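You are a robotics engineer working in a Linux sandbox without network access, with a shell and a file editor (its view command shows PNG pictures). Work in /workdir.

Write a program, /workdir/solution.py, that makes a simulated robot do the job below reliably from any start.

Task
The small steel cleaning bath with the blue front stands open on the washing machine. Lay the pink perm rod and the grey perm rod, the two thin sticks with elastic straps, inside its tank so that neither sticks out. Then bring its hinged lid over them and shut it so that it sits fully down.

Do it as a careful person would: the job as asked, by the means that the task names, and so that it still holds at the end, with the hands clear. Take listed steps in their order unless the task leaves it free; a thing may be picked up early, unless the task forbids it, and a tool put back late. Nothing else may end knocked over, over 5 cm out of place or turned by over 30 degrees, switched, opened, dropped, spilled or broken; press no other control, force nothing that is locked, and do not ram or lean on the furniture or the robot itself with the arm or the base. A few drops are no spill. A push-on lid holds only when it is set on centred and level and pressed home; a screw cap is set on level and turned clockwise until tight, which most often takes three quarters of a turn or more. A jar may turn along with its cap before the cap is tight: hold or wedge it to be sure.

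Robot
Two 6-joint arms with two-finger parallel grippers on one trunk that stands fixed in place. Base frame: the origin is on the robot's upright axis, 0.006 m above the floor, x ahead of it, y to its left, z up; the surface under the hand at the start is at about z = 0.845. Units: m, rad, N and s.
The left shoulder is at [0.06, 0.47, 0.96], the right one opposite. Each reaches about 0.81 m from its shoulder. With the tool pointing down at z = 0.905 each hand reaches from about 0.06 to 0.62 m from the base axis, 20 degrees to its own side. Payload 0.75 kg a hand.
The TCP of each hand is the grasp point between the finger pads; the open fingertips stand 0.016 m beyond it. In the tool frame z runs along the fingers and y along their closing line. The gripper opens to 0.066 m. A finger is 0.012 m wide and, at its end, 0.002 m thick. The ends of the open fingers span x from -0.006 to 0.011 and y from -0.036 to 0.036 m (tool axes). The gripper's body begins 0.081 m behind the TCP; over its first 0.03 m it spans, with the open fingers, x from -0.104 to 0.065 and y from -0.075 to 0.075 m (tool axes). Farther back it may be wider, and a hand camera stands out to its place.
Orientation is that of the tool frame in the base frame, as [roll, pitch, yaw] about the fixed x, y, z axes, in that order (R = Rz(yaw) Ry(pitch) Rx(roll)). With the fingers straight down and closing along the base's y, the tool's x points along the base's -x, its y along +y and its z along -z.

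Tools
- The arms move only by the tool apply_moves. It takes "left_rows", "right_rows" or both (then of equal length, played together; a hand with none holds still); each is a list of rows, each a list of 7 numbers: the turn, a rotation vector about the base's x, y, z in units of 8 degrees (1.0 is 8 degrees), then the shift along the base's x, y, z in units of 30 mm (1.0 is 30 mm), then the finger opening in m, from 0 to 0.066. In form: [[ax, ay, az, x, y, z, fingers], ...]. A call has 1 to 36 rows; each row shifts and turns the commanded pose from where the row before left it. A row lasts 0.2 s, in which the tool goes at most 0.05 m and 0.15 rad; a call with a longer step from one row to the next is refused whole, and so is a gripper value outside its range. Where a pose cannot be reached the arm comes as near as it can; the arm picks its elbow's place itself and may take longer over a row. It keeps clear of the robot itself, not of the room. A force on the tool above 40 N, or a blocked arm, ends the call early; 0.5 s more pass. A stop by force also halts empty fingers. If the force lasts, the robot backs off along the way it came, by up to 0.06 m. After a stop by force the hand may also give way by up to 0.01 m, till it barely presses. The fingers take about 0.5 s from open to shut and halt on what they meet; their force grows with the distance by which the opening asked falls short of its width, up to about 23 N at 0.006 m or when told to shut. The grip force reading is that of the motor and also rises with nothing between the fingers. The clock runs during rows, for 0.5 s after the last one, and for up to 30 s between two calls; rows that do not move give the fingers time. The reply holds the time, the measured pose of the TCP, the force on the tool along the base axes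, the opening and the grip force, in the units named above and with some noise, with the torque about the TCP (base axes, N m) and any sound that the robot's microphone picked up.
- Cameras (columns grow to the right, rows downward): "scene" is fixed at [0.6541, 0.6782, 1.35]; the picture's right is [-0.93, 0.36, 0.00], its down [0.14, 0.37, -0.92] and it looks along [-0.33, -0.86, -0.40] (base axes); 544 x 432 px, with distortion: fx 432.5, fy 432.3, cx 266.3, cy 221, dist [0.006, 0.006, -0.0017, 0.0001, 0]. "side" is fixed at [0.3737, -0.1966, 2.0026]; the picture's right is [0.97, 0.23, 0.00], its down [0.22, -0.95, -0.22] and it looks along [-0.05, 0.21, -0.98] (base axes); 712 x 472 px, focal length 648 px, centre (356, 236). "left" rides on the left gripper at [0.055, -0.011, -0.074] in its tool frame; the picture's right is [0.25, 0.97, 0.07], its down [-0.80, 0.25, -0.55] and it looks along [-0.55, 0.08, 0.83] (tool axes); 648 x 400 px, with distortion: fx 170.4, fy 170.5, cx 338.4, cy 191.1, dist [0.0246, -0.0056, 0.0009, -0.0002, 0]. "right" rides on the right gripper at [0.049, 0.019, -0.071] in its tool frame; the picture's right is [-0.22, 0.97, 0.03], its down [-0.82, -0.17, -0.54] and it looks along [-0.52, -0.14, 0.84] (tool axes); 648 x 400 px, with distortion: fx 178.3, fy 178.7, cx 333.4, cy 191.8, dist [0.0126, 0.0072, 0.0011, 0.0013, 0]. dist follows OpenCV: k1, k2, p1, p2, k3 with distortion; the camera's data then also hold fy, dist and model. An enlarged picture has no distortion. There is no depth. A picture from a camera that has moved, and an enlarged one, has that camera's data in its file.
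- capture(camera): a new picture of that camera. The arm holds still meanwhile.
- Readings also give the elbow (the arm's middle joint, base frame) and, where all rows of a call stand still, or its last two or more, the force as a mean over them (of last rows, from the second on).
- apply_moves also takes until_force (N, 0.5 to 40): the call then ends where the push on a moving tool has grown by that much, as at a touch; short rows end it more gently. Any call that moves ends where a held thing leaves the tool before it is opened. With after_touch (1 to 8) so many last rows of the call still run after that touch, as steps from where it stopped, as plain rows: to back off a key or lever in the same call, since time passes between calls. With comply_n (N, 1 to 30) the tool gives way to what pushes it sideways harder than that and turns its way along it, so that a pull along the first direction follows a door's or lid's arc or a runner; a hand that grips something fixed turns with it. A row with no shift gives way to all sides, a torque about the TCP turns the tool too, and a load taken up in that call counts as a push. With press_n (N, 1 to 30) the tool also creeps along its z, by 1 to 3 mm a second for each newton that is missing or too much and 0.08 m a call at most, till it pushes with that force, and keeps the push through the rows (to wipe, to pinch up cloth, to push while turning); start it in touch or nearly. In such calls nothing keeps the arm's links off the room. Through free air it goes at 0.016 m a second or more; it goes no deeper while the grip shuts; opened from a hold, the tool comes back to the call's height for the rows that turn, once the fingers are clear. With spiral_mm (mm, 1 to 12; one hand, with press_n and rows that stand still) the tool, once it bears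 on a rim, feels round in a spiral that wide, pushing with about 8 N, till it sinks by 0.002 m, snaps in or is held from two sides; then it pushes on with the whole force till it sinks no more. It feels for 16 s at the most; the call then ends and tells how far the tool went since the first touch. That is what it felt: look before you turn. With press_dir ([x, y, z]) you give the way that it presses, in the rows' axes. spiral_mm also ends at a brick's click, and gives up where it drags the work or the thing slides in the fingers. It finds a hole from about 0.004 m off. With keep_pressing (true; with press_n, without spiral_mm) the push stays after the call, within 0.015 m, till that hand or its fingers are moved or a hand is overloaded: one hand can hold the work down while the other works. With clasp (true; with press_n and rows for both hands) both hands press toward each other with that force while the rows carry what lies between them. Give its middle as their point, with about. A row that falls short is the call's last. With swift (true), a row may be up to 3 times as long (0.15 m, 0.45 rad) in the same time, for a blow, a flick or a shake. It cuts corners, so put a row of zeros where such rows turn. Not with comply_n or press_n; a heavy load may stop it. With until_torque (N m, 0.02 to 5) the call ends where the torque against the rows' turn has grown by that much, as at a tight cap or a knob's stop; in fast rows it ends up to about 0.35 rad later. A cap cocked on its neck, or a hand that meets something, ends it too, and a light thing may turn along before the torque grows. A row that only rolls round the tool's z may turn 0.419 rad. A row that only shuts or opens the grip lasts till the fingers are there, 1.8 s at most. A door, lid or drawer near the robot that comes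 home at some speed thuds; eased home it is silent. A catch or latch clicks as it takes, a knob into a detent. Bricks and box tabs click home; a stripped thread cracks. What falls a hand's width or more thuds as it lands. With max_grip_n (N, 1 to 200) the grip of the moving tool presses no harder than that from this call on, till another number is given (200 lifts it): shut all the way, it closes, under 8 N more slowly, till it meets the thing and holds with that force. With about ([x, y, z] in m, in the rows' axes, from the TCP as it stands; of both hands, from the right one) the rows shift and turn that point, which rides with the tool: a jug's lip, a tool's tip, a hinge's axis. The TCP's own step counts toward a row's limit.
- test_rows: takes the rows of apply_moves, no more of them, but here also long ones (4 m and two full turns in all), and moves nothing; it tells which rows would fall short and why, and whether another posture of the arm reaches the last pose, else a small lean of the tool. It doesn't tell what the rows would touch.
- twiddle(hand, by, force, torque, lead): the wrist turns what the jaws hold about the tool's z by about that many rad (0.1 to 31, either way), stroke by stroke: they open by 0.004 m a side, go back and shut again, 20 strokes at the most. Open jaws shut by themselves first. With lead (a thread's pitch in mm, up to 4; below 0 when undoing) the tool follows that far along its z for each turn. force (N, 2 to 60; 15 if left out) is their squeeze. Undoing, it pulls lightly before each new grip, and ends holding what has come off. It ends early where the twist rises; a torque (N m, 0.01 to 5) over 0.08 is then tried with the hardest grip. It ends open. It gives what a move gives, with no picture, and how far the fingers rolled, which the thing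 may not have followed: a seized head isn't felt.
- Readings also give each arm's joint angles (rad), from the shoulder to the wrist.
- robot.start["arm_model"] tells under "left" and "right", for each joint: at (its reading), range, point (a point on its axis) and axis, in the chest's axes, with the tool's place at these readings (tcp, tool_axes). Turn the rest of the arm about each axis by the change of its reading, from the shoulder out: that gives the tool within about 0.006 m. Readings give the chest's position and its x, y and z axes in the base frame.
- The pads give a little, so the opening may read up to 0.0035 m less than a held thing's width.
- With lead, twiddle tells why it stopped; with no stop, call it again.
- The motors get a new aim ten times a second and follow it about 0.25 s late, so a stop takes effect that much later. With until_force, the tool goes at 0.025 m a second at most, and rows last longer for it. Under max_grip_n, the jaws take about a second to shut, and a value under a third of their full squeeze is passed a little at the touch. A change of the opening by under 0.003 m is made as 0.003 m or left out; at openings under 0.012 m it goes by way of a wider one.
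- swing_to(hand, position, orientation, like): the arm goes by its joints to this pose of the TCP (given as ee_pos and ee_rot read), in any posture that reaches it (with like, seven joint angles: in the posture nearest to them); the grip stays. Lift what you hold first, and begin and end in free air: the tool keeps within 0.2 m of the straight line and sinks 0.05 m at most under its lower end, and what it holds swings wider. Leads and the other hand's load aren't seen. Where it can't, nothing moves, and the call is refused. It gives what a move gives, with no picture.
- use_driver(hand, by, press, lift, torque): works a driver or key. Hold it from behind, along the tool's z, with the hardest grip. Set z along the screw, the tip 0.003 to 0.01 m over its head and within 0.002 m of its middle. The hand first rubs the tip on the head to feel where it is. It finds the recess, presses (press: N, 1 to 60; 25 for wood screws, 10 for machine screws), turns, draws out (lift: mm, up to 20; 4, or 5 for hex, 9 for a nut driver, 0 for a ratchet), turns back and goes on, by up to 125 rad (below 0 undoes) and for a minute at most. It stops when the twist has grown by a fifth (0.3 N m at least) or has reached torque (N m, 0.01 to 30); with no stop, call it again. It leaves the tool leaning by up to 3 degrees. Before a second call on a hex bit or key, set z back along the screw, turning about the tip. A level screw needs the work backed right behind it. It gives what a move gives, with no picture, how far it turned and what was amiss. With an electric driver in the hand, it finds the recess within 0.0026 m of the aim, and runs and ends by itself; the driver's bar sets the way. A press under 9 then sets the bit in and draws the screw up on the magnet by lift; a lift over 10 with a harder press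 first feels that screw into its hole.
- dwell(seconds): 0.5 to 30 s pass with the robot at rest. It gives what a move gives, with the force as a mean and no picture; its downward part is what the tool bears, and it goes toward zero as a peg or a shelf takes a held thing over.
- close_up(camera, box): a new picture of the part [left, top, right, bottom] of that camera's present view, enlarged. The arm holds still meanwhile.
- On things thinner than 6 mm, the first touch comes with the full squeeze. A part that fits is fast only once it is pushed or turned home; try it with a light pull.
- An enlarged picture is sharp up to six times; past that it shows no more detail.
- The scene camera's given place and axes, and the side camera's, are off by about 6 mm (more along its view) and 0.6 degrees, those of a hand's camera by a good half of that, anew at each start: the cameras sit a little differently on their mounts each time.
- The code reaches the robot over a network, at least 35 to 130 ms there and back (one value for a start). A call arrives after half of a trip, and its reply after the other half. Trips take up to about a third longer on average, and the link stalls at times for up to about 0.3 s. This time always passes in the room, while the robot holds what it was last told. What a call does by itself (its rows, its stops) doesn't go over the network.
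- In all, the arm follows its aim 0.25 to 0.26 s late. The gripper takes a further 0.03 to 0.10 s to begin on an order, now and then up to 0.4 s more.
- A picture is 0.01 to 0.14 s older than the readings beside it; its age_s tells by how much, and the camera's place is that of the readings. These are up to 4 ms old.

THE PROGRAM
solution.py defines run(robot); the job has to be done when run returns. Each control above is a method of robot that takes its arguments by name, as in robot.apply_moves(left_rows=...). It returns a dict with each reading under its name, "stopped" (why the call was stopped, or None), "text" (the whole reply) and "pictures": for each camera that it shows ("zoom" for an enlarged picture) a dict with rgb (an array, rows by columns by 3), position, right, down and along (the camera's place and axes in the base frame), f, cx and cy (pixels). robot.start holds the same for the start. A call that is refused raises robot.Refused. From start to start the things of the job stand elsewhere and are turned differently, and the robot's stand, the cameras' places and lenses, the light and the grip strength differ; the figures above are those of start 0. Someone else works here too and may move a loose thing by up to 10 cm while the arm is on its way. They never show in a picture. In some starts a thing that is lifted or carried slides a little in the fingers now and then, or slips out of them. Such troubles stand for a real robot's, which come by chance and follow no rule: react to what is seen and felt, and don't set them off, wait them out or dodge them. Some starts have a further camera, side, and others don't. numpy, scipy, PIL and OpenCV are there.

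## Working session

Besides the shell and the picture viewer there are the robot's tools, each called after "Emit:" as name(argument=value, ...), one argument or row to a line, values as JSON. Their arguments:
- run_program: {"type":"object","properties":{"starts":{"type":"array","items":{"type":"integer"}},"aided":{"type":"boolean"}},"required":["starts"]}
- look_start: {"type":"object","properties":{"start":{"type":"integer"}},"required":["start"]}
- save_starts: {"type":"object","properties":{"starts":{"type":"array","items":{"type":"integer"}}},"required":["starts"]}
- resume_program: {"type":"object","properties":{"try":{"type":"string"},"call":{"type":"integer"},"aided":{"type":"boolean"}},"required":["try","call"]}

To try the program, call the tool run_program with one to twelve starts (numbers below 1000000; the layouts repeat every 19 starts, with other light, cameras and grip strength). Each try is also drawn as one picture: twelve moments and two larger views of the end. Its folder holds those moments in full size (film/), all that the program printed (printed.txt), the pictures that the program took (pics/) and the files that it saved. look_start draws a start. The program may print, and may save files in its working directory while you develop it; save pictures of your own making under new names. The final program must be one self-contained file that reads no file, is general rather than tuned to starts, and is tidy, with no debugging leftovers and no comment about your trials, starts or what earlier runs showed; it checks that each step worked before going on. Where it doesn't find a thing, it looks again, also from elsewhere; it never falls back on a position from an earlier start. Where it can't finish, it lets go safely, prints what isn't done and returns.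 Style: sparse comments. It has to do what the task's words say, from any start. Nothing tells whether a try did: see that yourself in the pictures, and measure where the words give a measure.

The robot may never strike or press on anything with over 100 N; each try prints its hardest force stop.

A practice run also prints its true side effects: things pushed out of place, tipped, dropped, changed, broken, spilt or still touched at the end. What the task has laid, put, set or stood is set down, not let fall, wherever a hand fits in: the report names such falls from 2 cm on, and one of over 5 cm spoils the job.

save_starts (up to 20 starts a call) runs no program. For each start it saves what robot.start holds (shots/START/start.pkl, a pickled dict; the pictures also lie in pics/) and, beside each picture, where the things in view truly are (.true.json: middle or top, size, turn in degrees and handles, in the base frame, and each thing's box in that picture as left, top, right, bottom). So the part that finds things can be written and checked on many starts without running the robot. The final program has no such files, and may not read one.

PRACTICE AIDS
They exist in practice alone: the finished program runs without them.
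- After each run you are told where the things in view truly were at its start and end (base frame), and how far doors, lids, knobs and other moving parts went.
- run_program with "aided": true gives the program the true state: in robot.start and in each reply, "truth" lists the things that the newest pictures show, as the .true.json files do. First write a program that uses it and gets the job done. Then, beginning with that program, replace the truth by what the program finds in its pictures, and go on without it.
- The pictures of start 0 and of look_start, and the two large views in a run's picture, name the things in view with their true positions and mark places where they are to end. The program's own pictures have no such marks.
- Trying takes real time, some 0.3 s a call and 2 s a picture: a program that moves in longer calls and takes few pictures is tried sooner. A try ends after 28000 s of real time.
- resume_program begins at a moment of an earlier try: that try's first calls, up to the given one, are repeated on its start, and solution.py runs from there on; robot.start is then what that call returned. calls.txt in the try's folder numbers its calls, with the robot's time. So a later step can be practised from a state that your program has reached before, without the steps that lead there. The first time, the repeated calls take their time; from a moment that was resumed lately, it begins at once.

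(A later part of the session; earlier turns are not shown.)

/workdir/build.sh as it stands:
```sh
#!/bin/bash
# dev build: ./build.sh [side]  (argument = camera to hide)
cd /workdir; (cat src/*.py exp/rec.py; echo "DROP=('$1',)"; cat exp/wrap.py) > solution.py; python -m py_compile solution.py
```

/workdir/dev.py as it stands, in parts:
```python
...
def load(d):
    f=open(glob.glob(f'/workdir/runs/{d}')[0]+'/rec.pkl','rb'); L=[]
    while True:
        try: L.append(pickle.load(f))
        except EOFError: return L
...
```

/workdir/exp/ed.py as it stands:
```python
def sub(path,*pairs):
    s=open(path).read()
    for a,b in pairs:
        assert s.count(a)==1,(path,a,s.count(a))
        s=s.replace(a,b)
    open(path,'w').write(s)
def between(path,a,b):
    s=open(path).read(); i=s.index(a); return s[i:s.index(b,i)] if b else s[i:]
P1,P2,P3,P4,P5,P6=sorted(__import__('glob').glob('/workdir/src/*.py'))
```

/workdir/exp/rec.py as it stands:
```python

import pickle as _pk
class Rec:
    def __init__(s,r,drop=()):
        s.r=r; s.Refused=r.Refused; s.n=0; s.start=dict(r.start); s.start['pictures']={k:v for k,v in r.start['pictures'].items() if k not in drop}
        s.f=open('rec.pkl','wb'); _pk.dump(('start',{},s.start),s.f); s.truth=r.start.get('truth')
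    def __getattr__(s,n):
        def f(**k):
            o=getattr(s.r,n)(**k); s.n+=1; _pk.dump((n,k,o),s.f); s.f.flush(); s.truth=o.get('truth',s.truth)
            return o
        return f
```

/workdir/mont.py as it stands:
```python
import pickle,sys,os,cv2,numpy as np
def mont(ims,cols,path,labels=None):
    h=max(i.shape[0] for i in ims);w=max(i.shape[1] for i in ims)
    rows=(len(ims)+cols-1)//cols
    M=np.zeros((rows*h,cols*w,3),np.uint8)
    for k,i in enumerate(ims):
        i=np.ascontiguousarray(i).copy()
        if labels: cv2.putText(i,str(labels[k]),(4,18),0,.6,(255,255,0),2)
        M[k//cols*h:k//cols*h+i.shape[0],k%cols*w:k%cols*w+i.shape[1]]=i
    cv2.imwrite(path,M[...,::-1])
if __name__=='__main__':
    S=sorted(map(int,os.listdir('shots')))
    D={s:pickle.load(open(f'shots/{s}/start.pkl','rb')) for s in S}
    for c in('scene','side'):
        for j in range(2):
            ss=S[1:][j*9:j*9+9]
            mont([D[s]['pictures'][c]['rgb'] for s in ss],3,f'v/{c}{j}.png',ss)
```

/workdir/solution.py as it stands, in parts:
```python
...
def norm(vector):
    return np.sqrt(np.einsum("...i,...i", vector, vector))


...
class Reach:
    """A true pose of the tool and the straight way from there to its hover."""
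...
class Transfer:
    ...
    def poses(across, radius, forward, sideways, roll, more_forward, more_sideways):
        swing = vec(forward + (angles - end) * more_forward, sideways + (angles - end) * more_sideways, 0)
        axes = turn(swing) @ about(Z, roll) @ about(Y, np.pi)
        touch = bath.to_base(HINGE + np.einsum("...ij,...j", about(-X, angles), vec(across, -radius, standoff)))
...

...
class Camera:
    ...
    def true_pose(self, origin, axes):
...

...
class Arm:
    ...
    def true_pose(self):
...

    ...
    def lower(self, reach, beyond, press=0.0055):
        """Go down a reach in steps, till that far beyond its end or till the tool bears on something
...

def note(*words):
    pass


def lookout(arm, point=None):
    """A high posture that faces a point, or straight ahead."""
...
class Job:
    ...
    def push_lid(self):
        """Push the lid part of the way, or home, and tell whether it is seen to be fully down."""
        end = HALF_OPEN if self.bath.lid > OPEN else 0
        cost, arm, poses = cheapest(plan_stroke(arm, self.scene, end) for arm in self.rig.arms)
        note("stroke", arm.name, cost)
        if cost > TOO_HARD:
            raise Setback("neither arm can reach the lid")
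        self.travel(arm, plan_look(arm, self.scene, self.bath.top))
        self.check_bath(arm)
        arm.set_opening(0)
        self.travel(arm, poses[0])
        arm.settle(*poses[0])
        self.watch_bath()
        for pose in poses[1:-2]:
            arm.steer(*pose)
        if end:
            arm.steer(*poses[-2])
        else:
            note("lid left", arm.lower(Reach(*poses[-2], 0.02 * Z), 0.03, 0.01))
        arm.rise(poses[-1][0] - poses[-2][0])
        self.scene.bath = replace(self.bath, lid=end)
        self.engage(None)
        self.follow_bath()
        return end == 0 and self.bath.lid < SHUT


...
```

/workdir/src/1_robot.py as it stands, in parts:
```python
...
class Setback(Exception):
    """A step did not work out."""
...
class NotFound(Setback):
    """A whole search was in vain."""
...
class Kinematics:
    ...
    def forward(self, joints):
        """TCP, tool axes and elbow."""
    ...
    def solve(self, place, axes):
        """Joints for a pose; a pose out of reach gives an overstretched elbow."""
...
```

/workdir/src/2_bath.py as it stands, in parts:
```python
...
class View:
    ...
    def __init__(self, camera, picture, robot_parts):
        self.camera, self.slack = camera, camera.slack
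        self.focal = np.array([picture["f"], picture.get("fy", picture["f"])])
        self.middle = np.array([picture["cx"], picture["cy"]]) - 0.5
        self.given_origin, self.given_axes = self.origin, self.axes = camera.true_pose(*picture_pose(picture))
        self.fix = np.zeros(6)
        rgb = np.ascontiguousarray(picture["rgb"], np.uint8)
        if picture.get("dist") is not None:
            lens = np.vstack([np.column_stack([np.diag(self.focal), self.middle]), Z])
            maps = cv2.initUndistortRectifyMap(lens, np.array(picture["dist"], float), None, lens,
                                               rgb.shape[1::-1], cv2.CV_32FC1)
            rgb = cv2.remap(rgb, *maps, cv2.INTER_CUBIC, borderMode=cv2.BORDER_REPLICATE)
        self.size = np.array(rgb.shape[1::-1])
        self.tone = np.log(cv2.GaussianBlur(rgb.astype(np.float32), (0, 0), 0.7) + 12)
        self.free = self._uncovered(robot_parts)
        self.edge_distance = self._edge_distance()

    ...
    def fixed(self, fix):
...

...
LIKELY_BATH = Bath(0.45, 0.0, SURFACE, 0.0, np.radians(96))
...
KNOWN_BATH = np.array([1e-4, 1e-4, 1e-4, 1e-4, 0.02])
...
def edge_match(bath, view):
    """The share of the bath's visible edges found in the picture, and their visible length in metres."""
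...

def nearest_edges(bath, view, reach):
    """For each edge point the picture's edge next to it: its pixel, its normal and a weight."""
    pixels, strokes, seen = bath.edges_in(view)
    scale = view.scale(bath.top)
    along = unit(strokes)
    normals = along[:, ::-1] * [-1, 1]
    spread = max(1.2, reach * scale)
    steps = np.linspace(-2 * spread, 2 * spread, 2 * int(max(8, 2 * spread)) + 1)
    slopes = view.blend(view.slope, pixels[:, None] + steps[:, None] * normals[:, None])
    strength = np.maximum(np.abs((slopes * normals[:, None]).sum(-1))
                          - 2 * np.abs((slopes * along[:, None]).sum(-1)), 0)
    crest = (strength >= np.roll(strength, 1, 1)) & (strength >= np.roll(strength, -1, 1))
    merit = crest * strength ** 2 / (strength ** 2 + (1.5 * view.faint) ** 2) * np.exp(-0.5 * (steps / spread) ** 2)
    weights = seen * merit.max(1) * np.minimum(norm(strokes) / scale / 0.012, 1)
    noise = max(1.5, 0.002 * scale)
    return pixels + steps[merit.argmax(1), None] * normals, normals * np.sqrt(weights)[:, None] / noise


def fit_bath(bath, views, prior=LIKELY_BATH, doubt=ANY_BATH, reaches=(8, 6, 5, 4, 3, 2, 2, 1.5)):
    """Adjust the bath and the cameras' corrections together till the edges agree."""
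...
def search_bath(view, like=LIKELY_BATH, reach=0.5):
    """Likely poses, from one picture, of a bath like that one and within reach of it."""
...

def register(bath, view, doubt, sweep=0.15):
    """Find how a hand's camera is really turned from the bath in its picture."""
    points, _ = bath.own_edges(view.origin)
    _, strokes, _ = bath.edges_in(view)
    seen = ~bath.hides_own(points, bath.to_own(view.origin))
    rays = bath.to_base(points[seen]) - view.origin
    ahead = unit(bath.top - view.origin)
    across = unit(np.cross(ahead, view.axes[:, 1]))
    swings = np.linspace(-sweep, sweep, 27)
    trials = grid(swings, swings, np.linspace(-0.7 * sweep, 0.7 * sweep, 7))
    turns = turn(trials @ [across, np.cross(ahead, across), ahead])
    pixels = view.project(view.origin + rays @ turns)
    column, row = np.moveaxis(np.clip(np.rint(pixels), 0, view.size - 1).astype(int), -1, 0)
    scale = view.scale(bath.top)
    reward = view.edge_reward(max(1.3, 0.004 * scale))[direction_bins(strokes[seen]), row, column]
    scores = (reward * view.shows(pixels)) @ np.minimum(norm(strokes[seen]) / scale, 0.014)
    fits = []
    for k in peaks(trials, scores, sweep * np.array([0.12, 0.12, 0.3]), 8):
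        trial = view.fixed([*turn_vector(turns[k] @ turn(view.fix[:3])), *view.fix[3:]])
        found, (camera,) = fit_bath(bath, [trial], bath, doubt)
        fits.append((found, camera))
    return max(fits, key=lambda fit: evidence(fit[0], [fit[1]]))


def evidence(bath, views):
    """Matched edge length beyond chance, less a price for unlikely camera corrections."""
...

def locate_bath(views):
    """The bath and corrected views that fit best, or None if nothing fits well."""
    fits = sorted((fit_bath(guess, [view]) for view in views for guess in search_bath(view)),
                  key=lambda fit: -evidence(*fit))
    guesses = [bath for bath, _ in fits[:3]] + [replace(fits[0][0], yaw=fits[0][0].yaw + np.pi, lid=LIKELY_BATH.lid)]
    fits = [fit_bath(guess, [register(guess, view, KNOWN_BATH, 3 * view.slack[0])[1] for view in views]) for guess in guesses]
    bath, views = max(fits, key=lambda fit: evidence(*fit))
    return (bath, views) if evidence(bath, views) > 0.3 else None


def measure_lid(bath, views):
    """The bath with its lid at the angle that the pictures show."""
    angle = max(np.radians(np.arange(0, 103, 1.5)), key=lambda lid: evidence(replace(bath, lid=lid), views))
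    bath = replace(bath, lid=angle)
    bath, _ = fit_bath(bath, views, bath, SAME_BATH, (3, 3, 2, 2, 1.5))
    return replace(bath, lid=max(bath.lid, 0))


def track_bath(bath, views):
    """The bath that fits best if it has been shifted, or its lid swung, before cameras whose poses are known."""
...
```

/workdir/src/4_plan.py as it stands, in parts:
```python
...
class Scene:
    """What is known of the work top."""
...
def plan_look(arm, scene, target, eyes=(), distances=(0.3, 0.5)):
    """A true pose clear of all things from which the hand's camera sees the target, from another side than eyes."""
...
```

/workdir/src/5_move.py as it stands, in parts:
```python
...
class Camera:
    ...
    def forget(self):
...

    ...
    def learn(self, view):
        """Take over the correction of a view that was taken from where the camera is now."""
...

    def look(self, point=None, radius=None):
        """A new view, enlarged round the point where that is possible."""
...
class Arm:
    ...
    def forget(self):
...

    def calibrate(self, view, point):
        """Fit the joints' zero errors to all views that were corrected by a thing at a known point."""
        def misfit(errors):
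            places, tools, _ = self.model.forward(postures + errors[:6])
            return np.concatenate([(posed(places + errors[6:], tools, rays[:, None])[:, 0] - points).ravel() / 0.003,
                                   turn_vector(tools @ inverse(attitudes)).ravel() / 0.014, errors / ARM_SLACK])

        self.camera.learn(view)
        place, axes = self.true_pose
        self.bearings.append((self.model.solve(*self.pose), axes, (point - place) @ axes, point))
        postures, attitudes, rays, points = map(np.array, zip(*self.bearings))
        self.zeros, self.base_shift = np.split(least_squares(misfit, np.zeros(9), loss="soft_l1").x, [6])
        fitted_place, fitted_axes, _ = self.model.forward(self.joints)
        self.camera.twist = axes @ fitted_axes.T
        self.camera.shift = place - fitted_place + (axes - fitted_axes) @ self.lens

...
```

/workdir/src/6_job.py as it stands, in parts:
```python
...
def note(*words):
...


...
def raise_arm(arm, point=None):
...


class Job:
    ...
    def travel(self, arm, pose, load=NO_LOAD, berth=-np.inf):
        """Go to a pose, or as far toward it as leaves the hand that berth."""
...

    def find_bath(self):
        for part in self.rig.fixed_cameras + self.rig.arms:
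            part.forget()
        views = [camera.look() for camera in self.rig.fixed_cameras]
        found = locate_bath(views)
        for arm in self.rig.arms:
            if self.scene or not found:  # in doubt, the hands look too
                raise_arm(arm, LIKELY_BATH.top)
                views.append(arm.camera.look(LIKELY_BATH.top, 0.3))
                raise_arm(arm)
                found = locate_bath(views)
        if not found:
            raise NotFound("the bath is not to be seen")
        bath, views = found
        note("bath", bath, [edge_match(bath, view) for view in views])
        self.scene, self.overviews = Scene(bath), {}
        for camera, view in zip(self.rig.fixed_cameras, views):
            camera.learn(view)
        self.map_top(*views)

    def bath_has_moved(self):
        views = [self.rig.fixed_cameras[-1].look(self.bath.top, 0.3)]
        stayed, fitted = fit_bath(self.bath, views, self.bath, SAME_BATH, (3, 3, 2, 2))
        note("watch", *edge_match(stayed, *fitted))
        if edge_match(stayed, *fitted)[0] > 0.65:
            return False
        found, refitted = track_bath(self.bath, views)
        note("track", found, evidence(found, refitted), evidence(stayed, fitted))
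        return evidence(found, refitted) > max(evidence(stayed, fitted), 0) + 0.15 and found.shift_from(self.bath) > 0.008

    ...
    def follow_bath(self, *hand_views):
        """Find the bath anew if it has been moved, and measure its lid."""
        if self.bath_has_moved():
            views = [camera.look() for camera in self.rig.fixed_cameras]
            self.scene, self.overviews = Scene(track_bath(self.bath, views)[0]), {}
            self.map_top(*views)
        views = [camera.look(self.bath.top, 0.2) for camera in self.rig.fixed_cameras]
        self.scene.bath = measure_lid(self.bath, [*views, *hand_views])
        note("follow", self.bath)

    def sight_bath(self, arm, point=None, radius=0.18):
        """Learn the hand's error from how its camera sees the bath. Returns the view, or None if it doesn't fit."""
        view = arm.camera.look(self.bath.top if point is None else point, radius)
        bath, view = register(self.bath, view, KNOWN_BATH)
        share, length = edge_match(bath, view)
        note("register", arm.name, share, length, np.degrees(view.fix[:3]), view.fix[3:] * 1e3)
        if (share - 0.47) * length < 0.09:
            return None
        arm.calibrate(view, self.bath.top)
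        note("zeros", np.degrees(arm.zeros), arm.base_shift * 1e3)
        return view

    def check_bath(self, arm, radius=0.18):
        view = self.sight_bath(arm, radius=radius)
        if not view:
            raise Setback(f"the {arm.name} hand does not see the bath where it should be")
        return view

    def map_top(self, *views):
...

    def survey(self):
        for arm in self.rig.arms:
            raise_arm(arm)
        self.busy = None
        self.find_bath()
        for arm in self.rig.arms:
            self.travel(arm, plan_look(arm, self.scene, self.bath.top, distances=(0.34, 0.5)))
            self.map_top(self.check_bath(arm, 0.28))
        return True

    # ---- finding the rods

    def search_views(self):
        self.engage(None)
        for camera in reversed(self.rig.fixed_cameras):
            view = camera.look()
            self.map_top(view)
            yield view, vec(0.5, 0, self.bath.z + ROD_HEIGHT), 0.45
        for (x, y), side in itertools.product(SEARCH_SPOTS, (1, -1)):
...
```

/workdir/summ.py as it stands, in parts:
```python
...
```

```bash
cd /workdir && cat > /tmp/e.py <<'E'
exec(open('/workdir/exp/ed.py').read())
sub(P2,('''        self.camera, self.slack = camera, camera.slack
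''','''        self.camera, self.slack = camera, camera.slack
        self.posture = camera.arm and camera.arm.model.solve(*camera.arm.pose)
'''),
(between(P2,'def locate_bath','def measure_lid'),'''def refine_bath(guesses, views):
    """The bath and corrected views that fit best near a guess, or the first one turned about; None if nothing fits well."""
    guesses = [*guesses, replace(guesses[0], yaw=guesses[0].yaw + np.pi, lid=LIKELY_BATH.lid)]
    fits = [fit_bath(guess, [register(guess, view, 3.3 * view.slack[0])[1] for view in views]) for guess in guesses]
    bath, views = max(fits, key=lambda fit: evidence(*fit))
    bath, views = fit_bath(measure_lid(bath, views), views)
    return (bath, views) if evidence(bath, views) > 0.3 else None


def locate_bath(views):
    fits = sorted((fit_bath(guess, [view]) for view in views for guess in search_bath(view)),
                  key=lambda fit: -evidence(*fit))
    return refine_bath([bath for bath, _ in fits[:3]], views)


'''),
('def register(bath, view, doubt, sweep=0.15):','def register(bath, view, sweep=0.15):'),
('"""Find how a hand\'s camera is really turned','"""Find how a camera is really turned'),
('fit_bath(bath, [trial], bath, doubt)','fit_bath(bath, [trial], bath, KNOWN_BATH)'),
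('''def nearest_edges(''','''def shows_bath(view, bath):
    share, length = edge_match(bath, view)
    return (share - 0.48) * length > 0.09


def nearest_edges('''))
sub(P5,('''        self.camera.learn(view)
        place, axes = self.true_pose
        self.bearings.append((self.model.solve(*self.pose), axes''','''        axes = view.axes @ self.lens_axes.T
        place = view.origin - axes @ self.lens
        self.bearings.append((view.posture, axes'''),
('fitted_axes, _ = self.model.forward(self.joints)','fitted_axes, _ = self.model.forward(view.posture + self.zeros)\n        self.camera.learn(view)'))
sub(P6,(between(P6,'    def find_bath','    def bath_has_moved'),'''    def place_bath(self, bath, views):
        self.scene, self.overviews = Scene(bath), {}
        self.map_top(*views)

    def find_bath(self):
        """Find the bath from afar. The hands look too where one camera is all there is, or in doubt."""
        views = [camera.look() for camera in self.rig.fixed_cameras]
        found = len(views) > 1 and not self.scene and locate_bath(views)
        if not found:
            for arm in self.rig.arms:
                raise_arm(arm, LIKELY_BATH.top)
                views.append(arm.camera.look(LIKELY_BATH.top, 0.3))
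                raise_arm(arm)
            found = locate_bath(views)
        if not found:
            raise NotFound("the bath is not to be seen")
        note("bath", found[0], [edge_match(found[0], view) for view in found[1]])
        self.place_bath(*found)

    def survey(self):
        """Find the bath, then fit it and all cameras to each other by close views."""
        self.busy = None
        for camera in self.rig.fixed_cameras:
            camera.forget()
        for arm in self.rig.arms:
            arm.forget()
            raise_arm(arm)
        self.find_bath()
        views = [camera.look(self.bath.top, 0.22) for camera in self.rig.fixed_cameras]
        for arm in self.rig.arms:
            self.travel(arm, plan_look(arm, self.scene, self.bath.top, distances=(0.34, 0.5)))
            views.append(arm.camera.look(self.bath.top, 0.28))
        bath, views = refine_bath([self.bath], views) or (self.bath, views)
        note("bath", bath, [edge_match(bath, view) for view in views])
        if not all(shows_bath(view, bath) for view in views if view.camera.arm):
            raise Setback("the hands do not see the bath where it should be")
        for k, view in enumerate(views):
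            if view.camera.arm:
                view.camera.arm.calibrate(view, bath.top)
            else:
                view.camera.learn(view)
                views[k] = self.overviews[view.camera.name].fixed(view.fix)
        self.place_bath(bath, views)
        return True

'''),
('''            self.scene, self.overviews = Scene(track_bath(self.bath, views)[0]), {}
            self.map_top(*views)
''','''            self.place_bath(*track_bath(self.bath, views))
'''),
('''        bath, view = register(self.bath, view, KNOWN_BATH)
        share, length = edge_match(bath, view)
        note("register", arm.name, share, length, np.degrees(view.fix[:3]), view.fix[3:] * 1e3)
        if (share - 0.47) * length < 0.09:
''','''        bath, view = register(self.bath, view)
        note("register", arm.name, *edge_match(bath, view), np.degrees(view.fix[:3]), view.fix[3:] * 1e3)
        if not shows_bath(view, bath):
'''),
('''    def check_bath(self, arm, radius=0.18):
        view = self.sight_bath(arm, radius=radius)''','''    def check_bath(self, arm):
        view = self.sight_bath(arm)'''))
s=open(P6).read(); i=s.rindex('    def survey(self):'); s=s[:i]+s[s.index('    # ---- finding the rods'):]; open(P6,'w').write(s)
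E
python /tmp/e.py; python - <<'E'
from dev import *
L=load('011_start7')
for n in (3,4,30,164,165):
    p=list(L[n][2]['pictures'].values())[0]; print(L[n][:2],p['position'],p['along'],p['right'],p['f'],p['cx'])
print([k for k in L[30][2]])
E
./build.sh side
```

```text
('capture', {'camera': 'scene'}) [ 0.569 -0.91   1.385] [-0.227  0.913 -0.34 ] [0.971 0.241 0.   ] 581.7 278.1
('capture', {'camera': 'side'}) [ 0.346 -0.369  1.912] [ 0.03   0.368 -0.929] [ 0.997 -0.082  0.   ] 648.4 356.0
('close_up', {'camera': 'side', 'box': [139, 23, 706, 400]}) [ 0.346 -0.369  1.912] [ 0.03   0.368 -0.929] [ 0.997 -0.082  0.   ] 811.8 272.7
('close_up', {'camera': 'scene', 'box': [229, 147, 513, 372]}) [ 0.569 -0.91   1.385] [-0.227  0.913 -0.34 ] [0.971 0.241 0.   ] 1110.3 93.7
('close_up', {'camera': 'side', 'box': [233, 86, 612, 337]}) [ 0.346 -0.369  1.912] [ 0.03   0.368 -0.929] [ 0.997 -0.082  0.   ] 1218.1 231.1
['stopped', 'text', '1.25 times; it has an f, cx and cy of its own', 'pictures']
```

Emit:
run_program(
  starts=[12,16,25,33,2,9],
)

```text
start 12: the program ran to its end; ended at 388 s after 171 calls; force stops 0; side effects: none; picture: runs/012_start12/film.png
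truly, at the start (base frame, m): perm rod middle [0.385, -0.159, 0.855], turned -75.0 degrees; ultrasonic bath middle [0.39, 0.093, 0.909], turned -96.0 degrees; perm rod middle [0.521, 0.227, 0.855], turned -128.0 degrees; ultrasonic bath lid middle [0.458, 0.086, 1.046], turned to 93.1 degrees (shut 0.0, open 100.0); ultrasonic bath timer middle [0.31, 0.05, 0.903], turned to 0.0 degrees (shut 0.0, open 240.0); tumble dryer water tank middle [0.322, -0.391, 0.767], slid to 0.0 (shut 0.0, open 0.2); tumble dryer program dial middle [0.229, -0.569, 0.775], turned to -0.0 degrees (shut 0.0, open 315.0); washer program dial middle [0.288, 0.069, 0.775], turned to -0.0 degrees (shut 0.0, open 315.0); washer soap drawer middle [0.391, 0.243, 0.768], slid to 0.0 (shut 0.0, open 0.2)
truly, at the end (base frame, m): perm rod middle [0.394, 0.084, 0.94], turned -156.0 degrees; ultrasonic bath middle [0.39, 0.093, 0.909], turned -96.0 degrees; perm rod middle [0.395, 0.14, 0.94], turned 11.0 degrees; ultrasonic bath lid middle [0.386, 0.093, 0.975], turned to -0.0 degrees (shut 0.0, open 100.0)
truly, parts that move: ultrasonic bath lid turns from 0 (shut) to 100 (open) degrees: 93.1 at the start, -0 to 93.1 on the way, -0 at the end; ultrasonic bath timer turns from 0 (shut) to 240 (open) degrees: 0 at the start, 0 to 0 on the way, 0 at the end; tumble dryer water tank slides from 0 (shut) to 200 (open) mm: 0 at the start, 0 to 0 on the way, 0 at the end; tumble dryer program dial turns from 0 (shut) to 315 (open) degrees: -0 at the start, -0 to -0 on the way, -0 at the end; washer program dial turns from 0 (shut) to 315 (open) degrees: -0 at the start, -0 to -0 on the way, -0 at the end; washer soap drawer slides from 0 (shut) to 200 (open) mm: 0 at the start, 0 to 0 on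 the way, 0 at the end; washer start button slides from 0 (shut) to 2 (open) mm: -0 at the start, -0 to -0 on the way, -0 at the end; washer power button slides from 0 (shut) to 2 (open) mm: -0 at the start, -0 to -0 on the way, -0 at the end
Both rods lie in the tank and the lid is shut.

start 16: the program ran to its end; ended at 502 s after 223 calls; force stops 0; side effects: none; picture: runs/012_start16/film.png
truly, at the start (base frame, m): perm rod middle [0.56, -0.085, 0.851], turned -25.0 degrees; ultrasonic bath middle [0.456, 0.126, 0.904], turned -149.0 degrees; perm rod middle [0.301, 0.321, 0.851], turned -46.0 degrees; ultrasonic bath lid middle [0.49, 0.068, 1.041], turned to 92.3 degrees (shut 0.0, open 100.0); ultrasonic bath timer middle [0.374, 0.166, 0.898], turned to 0.0 degrees (shut 0.0, open 240.0); tumble dryer water tank middle [0.347, -0.402, 0.762], slid to 0.0 (shut 0.0, open 0.2); tumble dryer program dial middle [0.282, -0.592, 0.77], turned to -0.0 degrees (shut 0.0, open 315.0); washer soap drawer middle [0.313, 0.235, 0.763], slid to 0.0 (shut 0.0, open 0.2); washer program dial middle [0.24, 0.047, 0.77], turned to -0.0 degrees (shut 0.0, open 315.0)
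truly, at the end (base frame, m): perm rod middle [0.478, 0.094, 0.935], turned -147.0 degrees; ultrasonic bath middle [0.456, 0.126, 0.904], turned -149.0 degrees; perm rod middle [0.449, 0.118, 0.935], turned -148.0 degrees; ultrasonic bath lid middle [0.454, 0.129, 0.97], turned to -0.0 degrees (shut 0.0, open 100.0)
truly, parts that move: ultrasonic bath lid turns from 0 (shut) to 100 (open) degrees: 92.3 at the start, -0 to 92.3 on the way, -0 at the end; ultrasonic bath timer turns from 0 (shut) to 240 (open) degrees: 0 at the start, 0 to 0 on the way, 0 at the end; tumble dryer water tank slides from 0 (shut) to 200 (open) mm: 0 at the start, 0 to 0 on the way, 0 at the end; tumble dryer program dial turns from 0 (shut) to 315 (open) degrees: -0 at the start, -0 to -0 on the way, -0 at the end; washer soap drawer slides from 0 (shut) to 200 (open) mm: 0 at the start, 0 to 0 on the way, 0 at the end; washer program dial turns from 0 (shut) to 315 (open) degrees: -0 at the start, -0 to -0 on the way, -0 at the end; washer power button slides from 0 (shut) to 2 (open) mm: -0 at the start, -0 to -0 on the way, -0 at the end; washer start button slides from 0 (shut) to 2 (open) mm: -0 at the start, -0 to -0 on the way, -0 at the end
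Both rods lie in the tank and the lid is shut.

start 25: the program ran to its end; ended at 360 s after 168 calls; force stops 0; side effects: none; picture: runs/012_start25/film.png
truly, at the start (base frame, m): perm rod middle [0.46, 0.25, 0.863], turned -81.0 degrees; ultrasonic bath middle [0.387, 0.02, 0.917], turned -133.0 degrees; perm rod middle [0.394, -0.228, 0.863], turned -1.0 degrees; ultrasonic bath lid middle [0.443, -0.033, 1.053], turned to 100.0 degrees (shut 0.0, open 100.0); ultrasonic bath timer middle [0.298, 0.036, 0.911], turned to 0.0 degrees (shut 0.0, open 240.0); tumble dryer water tank middle [0.328, -0.421, 0.774], slid to 0.0 (shut 0.0, open 0.2); tumble dryer program dial middle [0.247, -0.605, 0.782], turned to -0.0 degrees (shut 0.0, open 315.0); washer program dial middle [0.263, 0.035, 0.782], turned to -0.0 degrees (shut 0.0, open 315.0); washer soap drawer middle [0.353, 0.217, 0.775], slid to 0.0 (shut 0.0, open 0.2)
truly, at the end (base frame, m): perm rod middle [0.419, 0.026, 0.948], turned -122.0 degrees; ultrasonic bath middle [0.387, 0.02, 0.917], turned -133.0 degrees; perm rod middle [0.382, 0.008, 0.948], turned -80.0 degrees; ultrasonic bath lid middle [0.384, 0.023, 0.982], turned to -0.0 degrees (shut 0.0, open 100.0)
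truly, parts that move: ultrasonic bath lid turns from 0 (shut) to 100 (open) degrees: 100 at the start, -0 to 100 on the way, -0 at the end; ultrasonic bath timer turns from 0 (shut) to 240 (open) degrees: 0 at the start, 0 to 0 on the way, 0 at the end; tumble dryer water tank slides from 0 (shut) to 200 (open) mm: 0 at the start, 0 to 0 on the way, 0 at the end; tumble dryer program dial turns from 0 (shut) to 315 (open) degrees: -0 at the start, -0 to -0 on the way, -0 at the end; washer program dial turns from 0 (shut) to 315 (open) degrees: -0 at the start, -0 to -0 on the way, -0 at the end; washer soap drawer slides from 0 (shut) to 200 (open) mm: 0 at the start, 0 to 0 on the way, 0 at the end; washer power button slides from 0 (shut) to 2 (open) mm: -0 at the start, -0 to -0 on the way, -0 at the end; washer start button slides from 0 (shut) to 2 (open) mm: -0 at the start, -0 to -0 on the way, -0 at the end
Both rods lie in the tank and the lid is shut.

start 33: the program ran to its end; ended at 516 s after 221 calls; force stops 0; side effects: none; picture: runs/012_start33/film.png
truly, at the start (base frame, m): perm rod middle [0.392, 0.205, 0.864], turned 19.0 degrees; ultrasonic bath middle [0.412, -0.042, 0.918], turned 26.0 degrees; perm rod middle [0.449, -0.217, 0.864], turned 74.0 degrees; ultrasonic bath lid middle [0.379, 0.027, 1.053], turned to 100.0 degrees (shut 0.0, open 100.0); tumble dryer water tank middle [0.404, -0.494, 0.775], slid to 0.0 (shut 0.0, open 0.2); washer start button middle [0.329, -0.305, 0.767], slid to -0.0 (shut 0.0, open 0.002); tumble dryer program dial middle [0.341, -0.686, 0.783], turned to -0.0 degrees (shut 0.0, open 315.0)
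truly, at the end (base frame, m): perm rod middle [0.416, -0.041, 0.949], turned -83.0 degrees; ultrasonic bath middle [0.412, -0.042, 0.918], turned 26.0 degrees; perm rod middle [0.456, -0.022, 0.948], turned 98.0 degrees; ultrasonic bath lid middle [0.414, -0.046, 0.983], turned to -0.0 degrees (shut 0.0, open 100.0)
truly, parts that move: ultrasonic bath lid turns from 0 (shut) to 100 (open) degrees: 100 at the start, -0 to 100 on the way, -0 at the end; tumble dryer water tank slides from 0 (shut) to 200 (open) mm: 0 at the start, 0 to 0 on the way, 0 at the end; washer start button slides from 0 (shut) to 2 (open) mm: -0 at the start, -0 to -0 on the way, -0 at the end; tumble dryer program dial turns from 0 (shut) to 315 (open) degrees: -0 at the start, -0 to -0 on the way, -0 at the end; ultrasonic bath timer turns from 0 (shut) to 240 (open) degrees: 0 at the start, 0 to 0 on the way, 0 at the end; washer soap drawer slides from 0 (shut) to 200 (open) mm: 0 at the start, 0 to 0 on the way, 0 at the end; washer program dial turns from 0 (shut) to 315 (open) degrees: -0 at the start, -0 to -0 on the way, -0 at the end; washer power button slides from 0 (shut) to 2 (open) mm: -0 at the start, -0 to -0 on the way, -0 at the end
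Both rods lie in the tank and the lid is shut.

start 2: the program ran to its end; ended at 464 s after 208 calls; force stops 0; side effects: none; picture: runs/012_start2/film.png
truly, at the start (base frame, m): perm rod middle [0.391, -0.155, 0.849], turned 73.0 degrees; ultrasonic bath middle [0.433, 0.132, 0.903], turned 76.0 degrees; perm rod middle [0.387, 0.311, 0.849], turned -180.0 degrees; ultrasonic bath lid middle [0.358, 0.151, 1.039], turned to 100.0 degrees (shut 0.0, open 100.0); ultrasonic bath cord middle [0.321, 0.253, 0.868]; ultrasonic bath plug middle [0.418, 0.266, 0.861], turned -89.0 degrees; tumble dryer water tank middle [0.36, -0.42, 0.76], slid to 0.0 (shut 0.0, open 0.2); tumble dryer program dial middle [0.288, -0.608, 0.768], turned to -0.0 degrees (shut 0.0, open 315.0); washer soap drawer middle [0.353, 0.217, 0.761], slid to 0.0 (shut 0.0, open 0.2)
truly, at the end (base frame, m): perm rod middle [0.434, 0.18, 0.934], turned -168.0 degrees; ultrasonic bath middle [0.433, 0.132, 0.903], turned 76.0 degrees; perm rod middle [0.431, 0.131, 0.934], turned -166.0 degrees; ultrasonic bath lid middle [0.436, 0.131, 0.968], turned to -0.0 degrees (shut 0.0, open 100.0)
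truly, parts that move: ultrasonic bath lid turns from 0 (shut) to 100 (open) degrees: 100 at the start, -0 to 100 on the way, -0 at the end; tumble dryer water tank slides from 0 (shut) to 200 (open) mm: 0 at the start, 0 to 0 on the way, 0 at the end; tumble dryer program dial turns from 0 (shut) to 315 (open) degrees: -0 at the start, -0 to -0 on the way, -0 at the end; washer soap drawer slides from 0 (shut) to 200 (open) mm: 0 at the start, 0 to 0 on the way, 0 at the end; washer program dial turns from 0 (shut) to 315 (open) degrees: -0 at the start, -0 to -0 on the way, -0 at the end; washer power button slides from 0 (shut) to 2 (open) mm: -0 at the start, -0 to -0 on the way, -0 at the end; washer start button slides from 0 (shut) to 2 (open) mm: -0 at the start, -0 to -0 on the way, -0 at the end; ultrasonic bath timer turns from 0 (shut) to 240 (open) degrees: 0 at the start, 0 to 0 on the way, 0 at the end
Both rods lie in the tank and the lid is shut.

start 9: the program ran to its end; ended at 466 s after 216 calls; force stops 0; side effects: none; picture: runs/012_start9/film.png
truly, at the start (base frame, m): perm rod middle [0.41, -0.243, 0.866], turned -39.0 degrees; ultrasonic bath middle [0.548, 0.051, 0.92], turned -67.0 degrees; perm rod middle [0.482, 0.255, 0.866], turned 25.0 degrees; ultrasonic bath lid middle [0.619, 0.08, 1.056], turned to 100.0 degrees (shut 0.0, open 100.0); tumble dryer water tank middle [0.355, -0.423, 0.778], slid to 0.0 (shut 0.0, open 0.2); tumble dryer program dial middle [0.278, -0.609, 0.786], turned to -0.0 degrees (shut 0.0, open 315.0); ultrasonic bath timer middle [0.498, -0.025, 0.914], turned to 0.0 degrees (shut 0.0, open 240.0); washer program dial middle [0.278, 0.031, 0.786], turned to -0.0 degrees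 (shut 0.0, open 315.0); washer soap drawer middle [0.364, 0.214, 0.779], slid to 0.0 (shut 0.0, open 0.2)
truly, at the end (base frame, m): perm rod middle [0.557, 0.1, 0.951], turned 136.0 degrees; ultrasonic bath middle [0.547, 0.051, 0.92], turned -67.0 degrees; perm rod middle [0.547, 0.058, 0.951], turned -7.0 degrees; ultrasonic bath lid middle [0.544, 0.05, 0.986], turned to -0.0 degrees (shut 0.0, open 100.0)
truly, parts that move: ultrasonic bath lid turns from 0 (shut) to 100 (open) degrees: 100 at the start, -0 to 100 on the way, -0 at the end; tumble dryer water tank slides from 0 (shut) to 200 (open) mm: 0 at the start, 0 to 0 on the way, 0 at the end; tumble dryer program dial turns from 0 (shut) to 315 (open) degrees: -0 at the start, -0 to -0 on the way, -0 at the end; ultrasonic bath timer turns from 0 (shut) to 240 (open) degrees: 0 at the start, 0 to 0 on the way, 0 at the end; washer program dial turns from 0 (shut) to 315 (open) degrees: -0 at the start, -0 to -0 on the way, -0 at the end; washer soap drawer slides from 0 (shut) to 200 (open) mm: 0 at the start, 0 to 0 on the way, 0 at the end; washer power button slides from 0 (shut) to 2 (open) mm: -0 at the start, -0 to -0 on the way, -0 at the end; washer start button slides from 0 (shut) to 2 (open) mm: -0 at the start, -0 to -0 on the way, -0 at the end
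Both rods lie in the tank and the lid is shut.
```

```bash
cd /workdir && cat > /tmp/e.py <<'E'
exec(open('/workdir/exp/ed.py').read())
sub(P6,('''            note("lid left", arm.lower(Reach(*poses[-2], 0.02 * Z), 0.03, 0.01))
''','''            arm.lower(Reach(*poses[-2], 0.02 * Z), 0.03, 0.01)
            note("lid left", arm.true_pose[0][2] - poses[-2][0][2])
'''))
E
python /tmp/e.py; cat > final.py <<'E'
import glob,re,py_compile
s=''.join(open(f).read() for f in sorted(glob.glob('/workdir/src/*.py')))
s=s.replace('def note(*words):\n    pass\n\n\n','')
s=re.sub(r'(?m)^ *note\(.*\n','',s)
assert 'note' not in s
open('/workdir/solution.py','w').write(s); py_compile.compile('/workdir/solution.py',doraise=True)
print(len(s.split('\n')),'lines; longest',max(map(len,s.split('\n'))))
E
python final.py; mkdir -p exp/src_012; cp src/*.py exp/src_012/
cat > exp/brief.py <<'E'
import sys,glob,re
import numpy as np
num=lambda s:[float(x) for x in re.findall(r'-?\d+\.?\d*(?:e-?\d+)?',s)]
for d in sorted(glob.glob(f'/workdir/runs/{sys.argv[1]}*')):
    o=d.split('start')[1]+':'
    for l in open(d+'/log.txt'):
        m=re.match(r' *(\d+) +\d+s (.*)',l)
        if not m: continue
        n,t=m.groups(); v=num(t)
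        if t.startswith('register') and v[0]<.62: o+=f' reg@{n}={v[0]:.2f}x{v[1]:.1f}'
        if t.startswith('rod'): o+=f'\n    {t[5:9]}@{n} m{v[-1]:.2f}'
        if t.startswith('hover'): o+=f' hov{np.linalg.norm(v[-3:]):.0f}'
        if t.startswith('touch'): o+=f' touch{v[0]*1e3:.0f}'
        if t.startswith('slide'): o+=f' slide{np.linalg.norm(v)*1e3:.0f}'
        if t.startswith('drop'): o+=f' drop{v[0]*1e3:.0f}'
        if t.startswith('in tank'): o+=f' T{t[9]}@{n}={v[5]:.2f}'
        if t.startswith('lid left'): o+=f' press{v[0]*1e3:.0f}'
        if t.startswith('follow'): o+=f' lid{v[-1]:.1f}'
        if t.startswith('track'): o+=f' track@{n}'
        if t.startswith('in hand'): o+=f' [{t[8:]}]'
        if t.startswith(('SETBACK','FAULT','Trace')): o+=f' !!{n} {t[:60]}'
    print(o)
E
python exp/brief.py 012
```

```text
1735 lines; longest 128
12:
    pink@28 m0.79 hov6 track@31 touch2 drop-1 Tp@67=0.83
    grey@79 m0.81 hov1 touch3 drop-2 Tg@119=0.67 Tp@120=0.48 track@127 lid46.6 press0 lid0.0
16:
    pink@30 m0.78 hov3 track@34 touch1 slide36 drop2
    pink@76 m0.79 hov4 track@81 touch5 track@98 drop-1 Tp@118=0.74
    grey@133 m0.65 hov3 track@137 touch6 track@154 drop-0 Tg@172=0.63 Tp@173=0.71 track@180 track@194 lid46.4 track@200 press4 track@222 lid0.1
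2:
    pink@22 m0.75 hov9 hov1 touch-4 drop1
    pink@65 m0.81 hov3 touch1 drop1 Tp@106=0.84 reg@114=0.62x1.5 reg@120=0.62x1.6
    grey@121 m0.58 hov1 track@125 touch2 drop-1 Tg@158=0.64 Tp@159=0.67 lid45.2 press0 lid0.0
25: reg@22=0.43x2.3 reg@25=0.53x1.3
    pink@26 m0.68 hov6 touch-8 drop0 Tp@67=0.77
    grey@76 m0.79 hov16 hov2 touch3 drop0 Tg@117=0.48 Tp@118=0.71 lid43.5 press2 lid0.0
33: reg@24=0.62x1.5
    pink@28 m0.60 hov7 hov1 track@33 touch-1 drop-1
    pink@80 m0.56 hov4 touch4 slide10 track@104 drop-1 Tp@123=0.84
    grey@132 m0.69 hov6 track@135 touch4 track@153 drop0 Tg@171=0.46 Tp@172=0.48 track@178 track@192 lid47.8 track@198 press2 track@220 lid0.2
9: reg@20=0.62x2.9
    pink@21 m0.90 hov8 hov2 touch-2 drop9
    pink@64 m0.82 hov9 hov0 touch-3 reg@89=0.58x1.3 reg@93=0.60x1.3 drop-0 reg@110=0.55x1.7 Tp@110=0.82 reg@118=0.61x1.9
    grey@119 m0.82 hov16 hov1 touch-4 drop0 Tg@163=0.57 Tp@164=0.52 track@170 lid43.4 press-6 lid0.0
```

View /workdir/runs/012_start16/film.png

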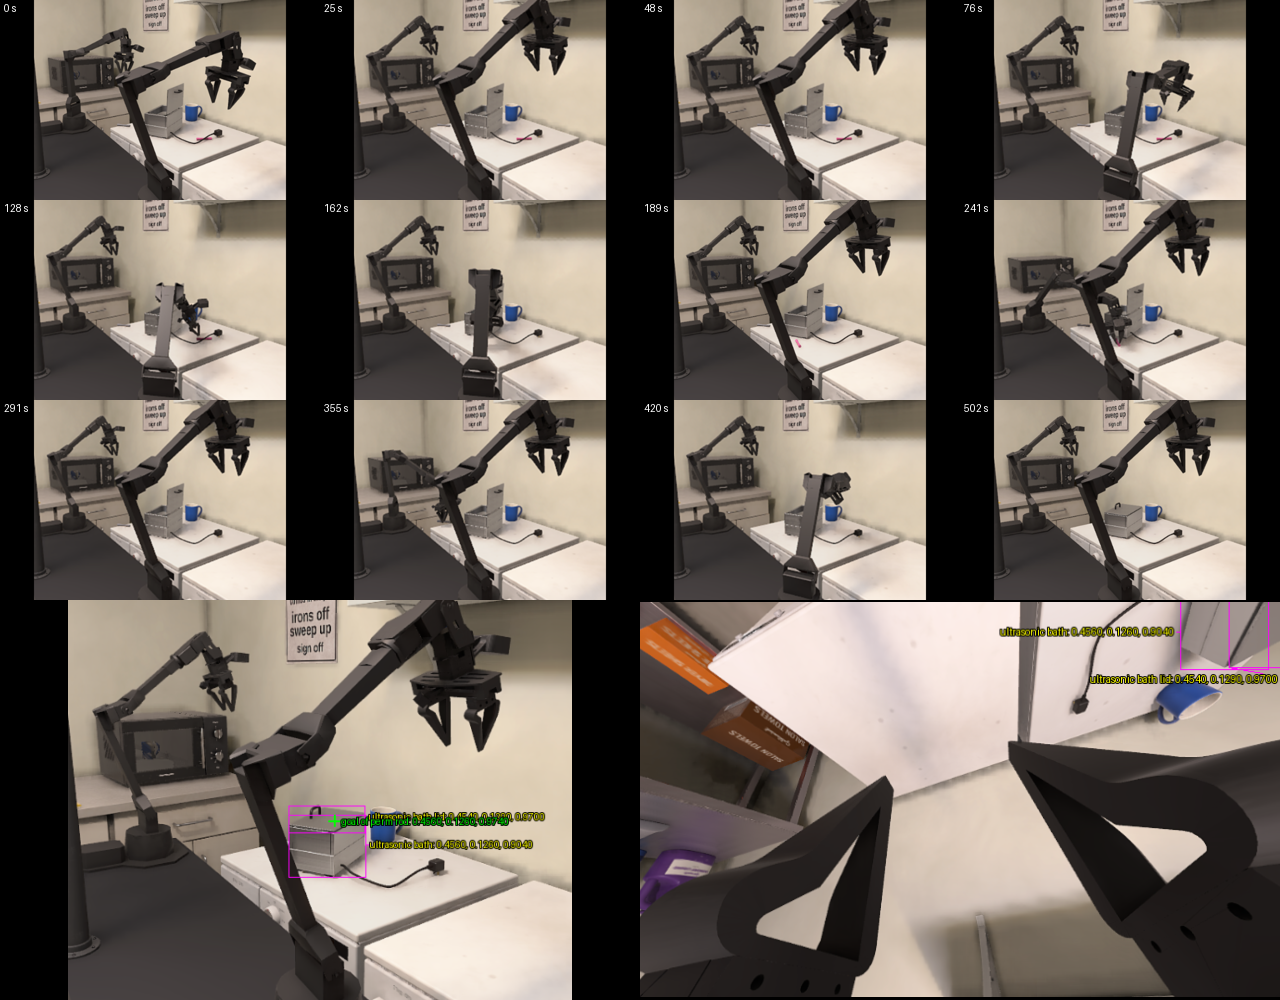

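```bash
cd /workdir && ls && wc -l src/*.py solution.py && cat build.sh && cat final.py
```

```text
__pycache__
build.sh
dev.py
exp
final.py
lidset
meas.py
mont.py
o.txt
o3.txt
pics
pics.py
rect.py
runs
set
shots
show.py
solution.py
src
start0
summ.py
t_bath.py
t_plan.py
t_rod.py
v
   198 src/1_robot.py
   375 src/2_bath.py
   203 src/3_rods.py
   299 src/4_plan.py
   239 src/5_move.py
   445 src/6_job.py
  1734 solution.py
  3493 total
#!/bin/bash
# dev build: ./build.sh [side]  (argument = camera to hide)
cd /workdir; (cat src/*.py exp/rec.py; echo "DROP=('$1',)"; cat exp/wrap.py) > solution.py; python -m py_compile solution.py
import glob,re,py_compile
s=''.join(open(f).read() for f in sorted(glob.glob('/workdir/src/*.py')))
s=s.replace('def note(*words):\n    pass\n\n\n','')
s=re.sub(r'(?m)^ *note\(.*\n','',s)
assert 'note' not in s
open('/workdir/solution.py','w').write(s); py_compile.compile('/workdir/solution.py',doraise=True)
print(len(s.split('\n')),'lines; longest',max(map(len,s.split('\n'))))
```

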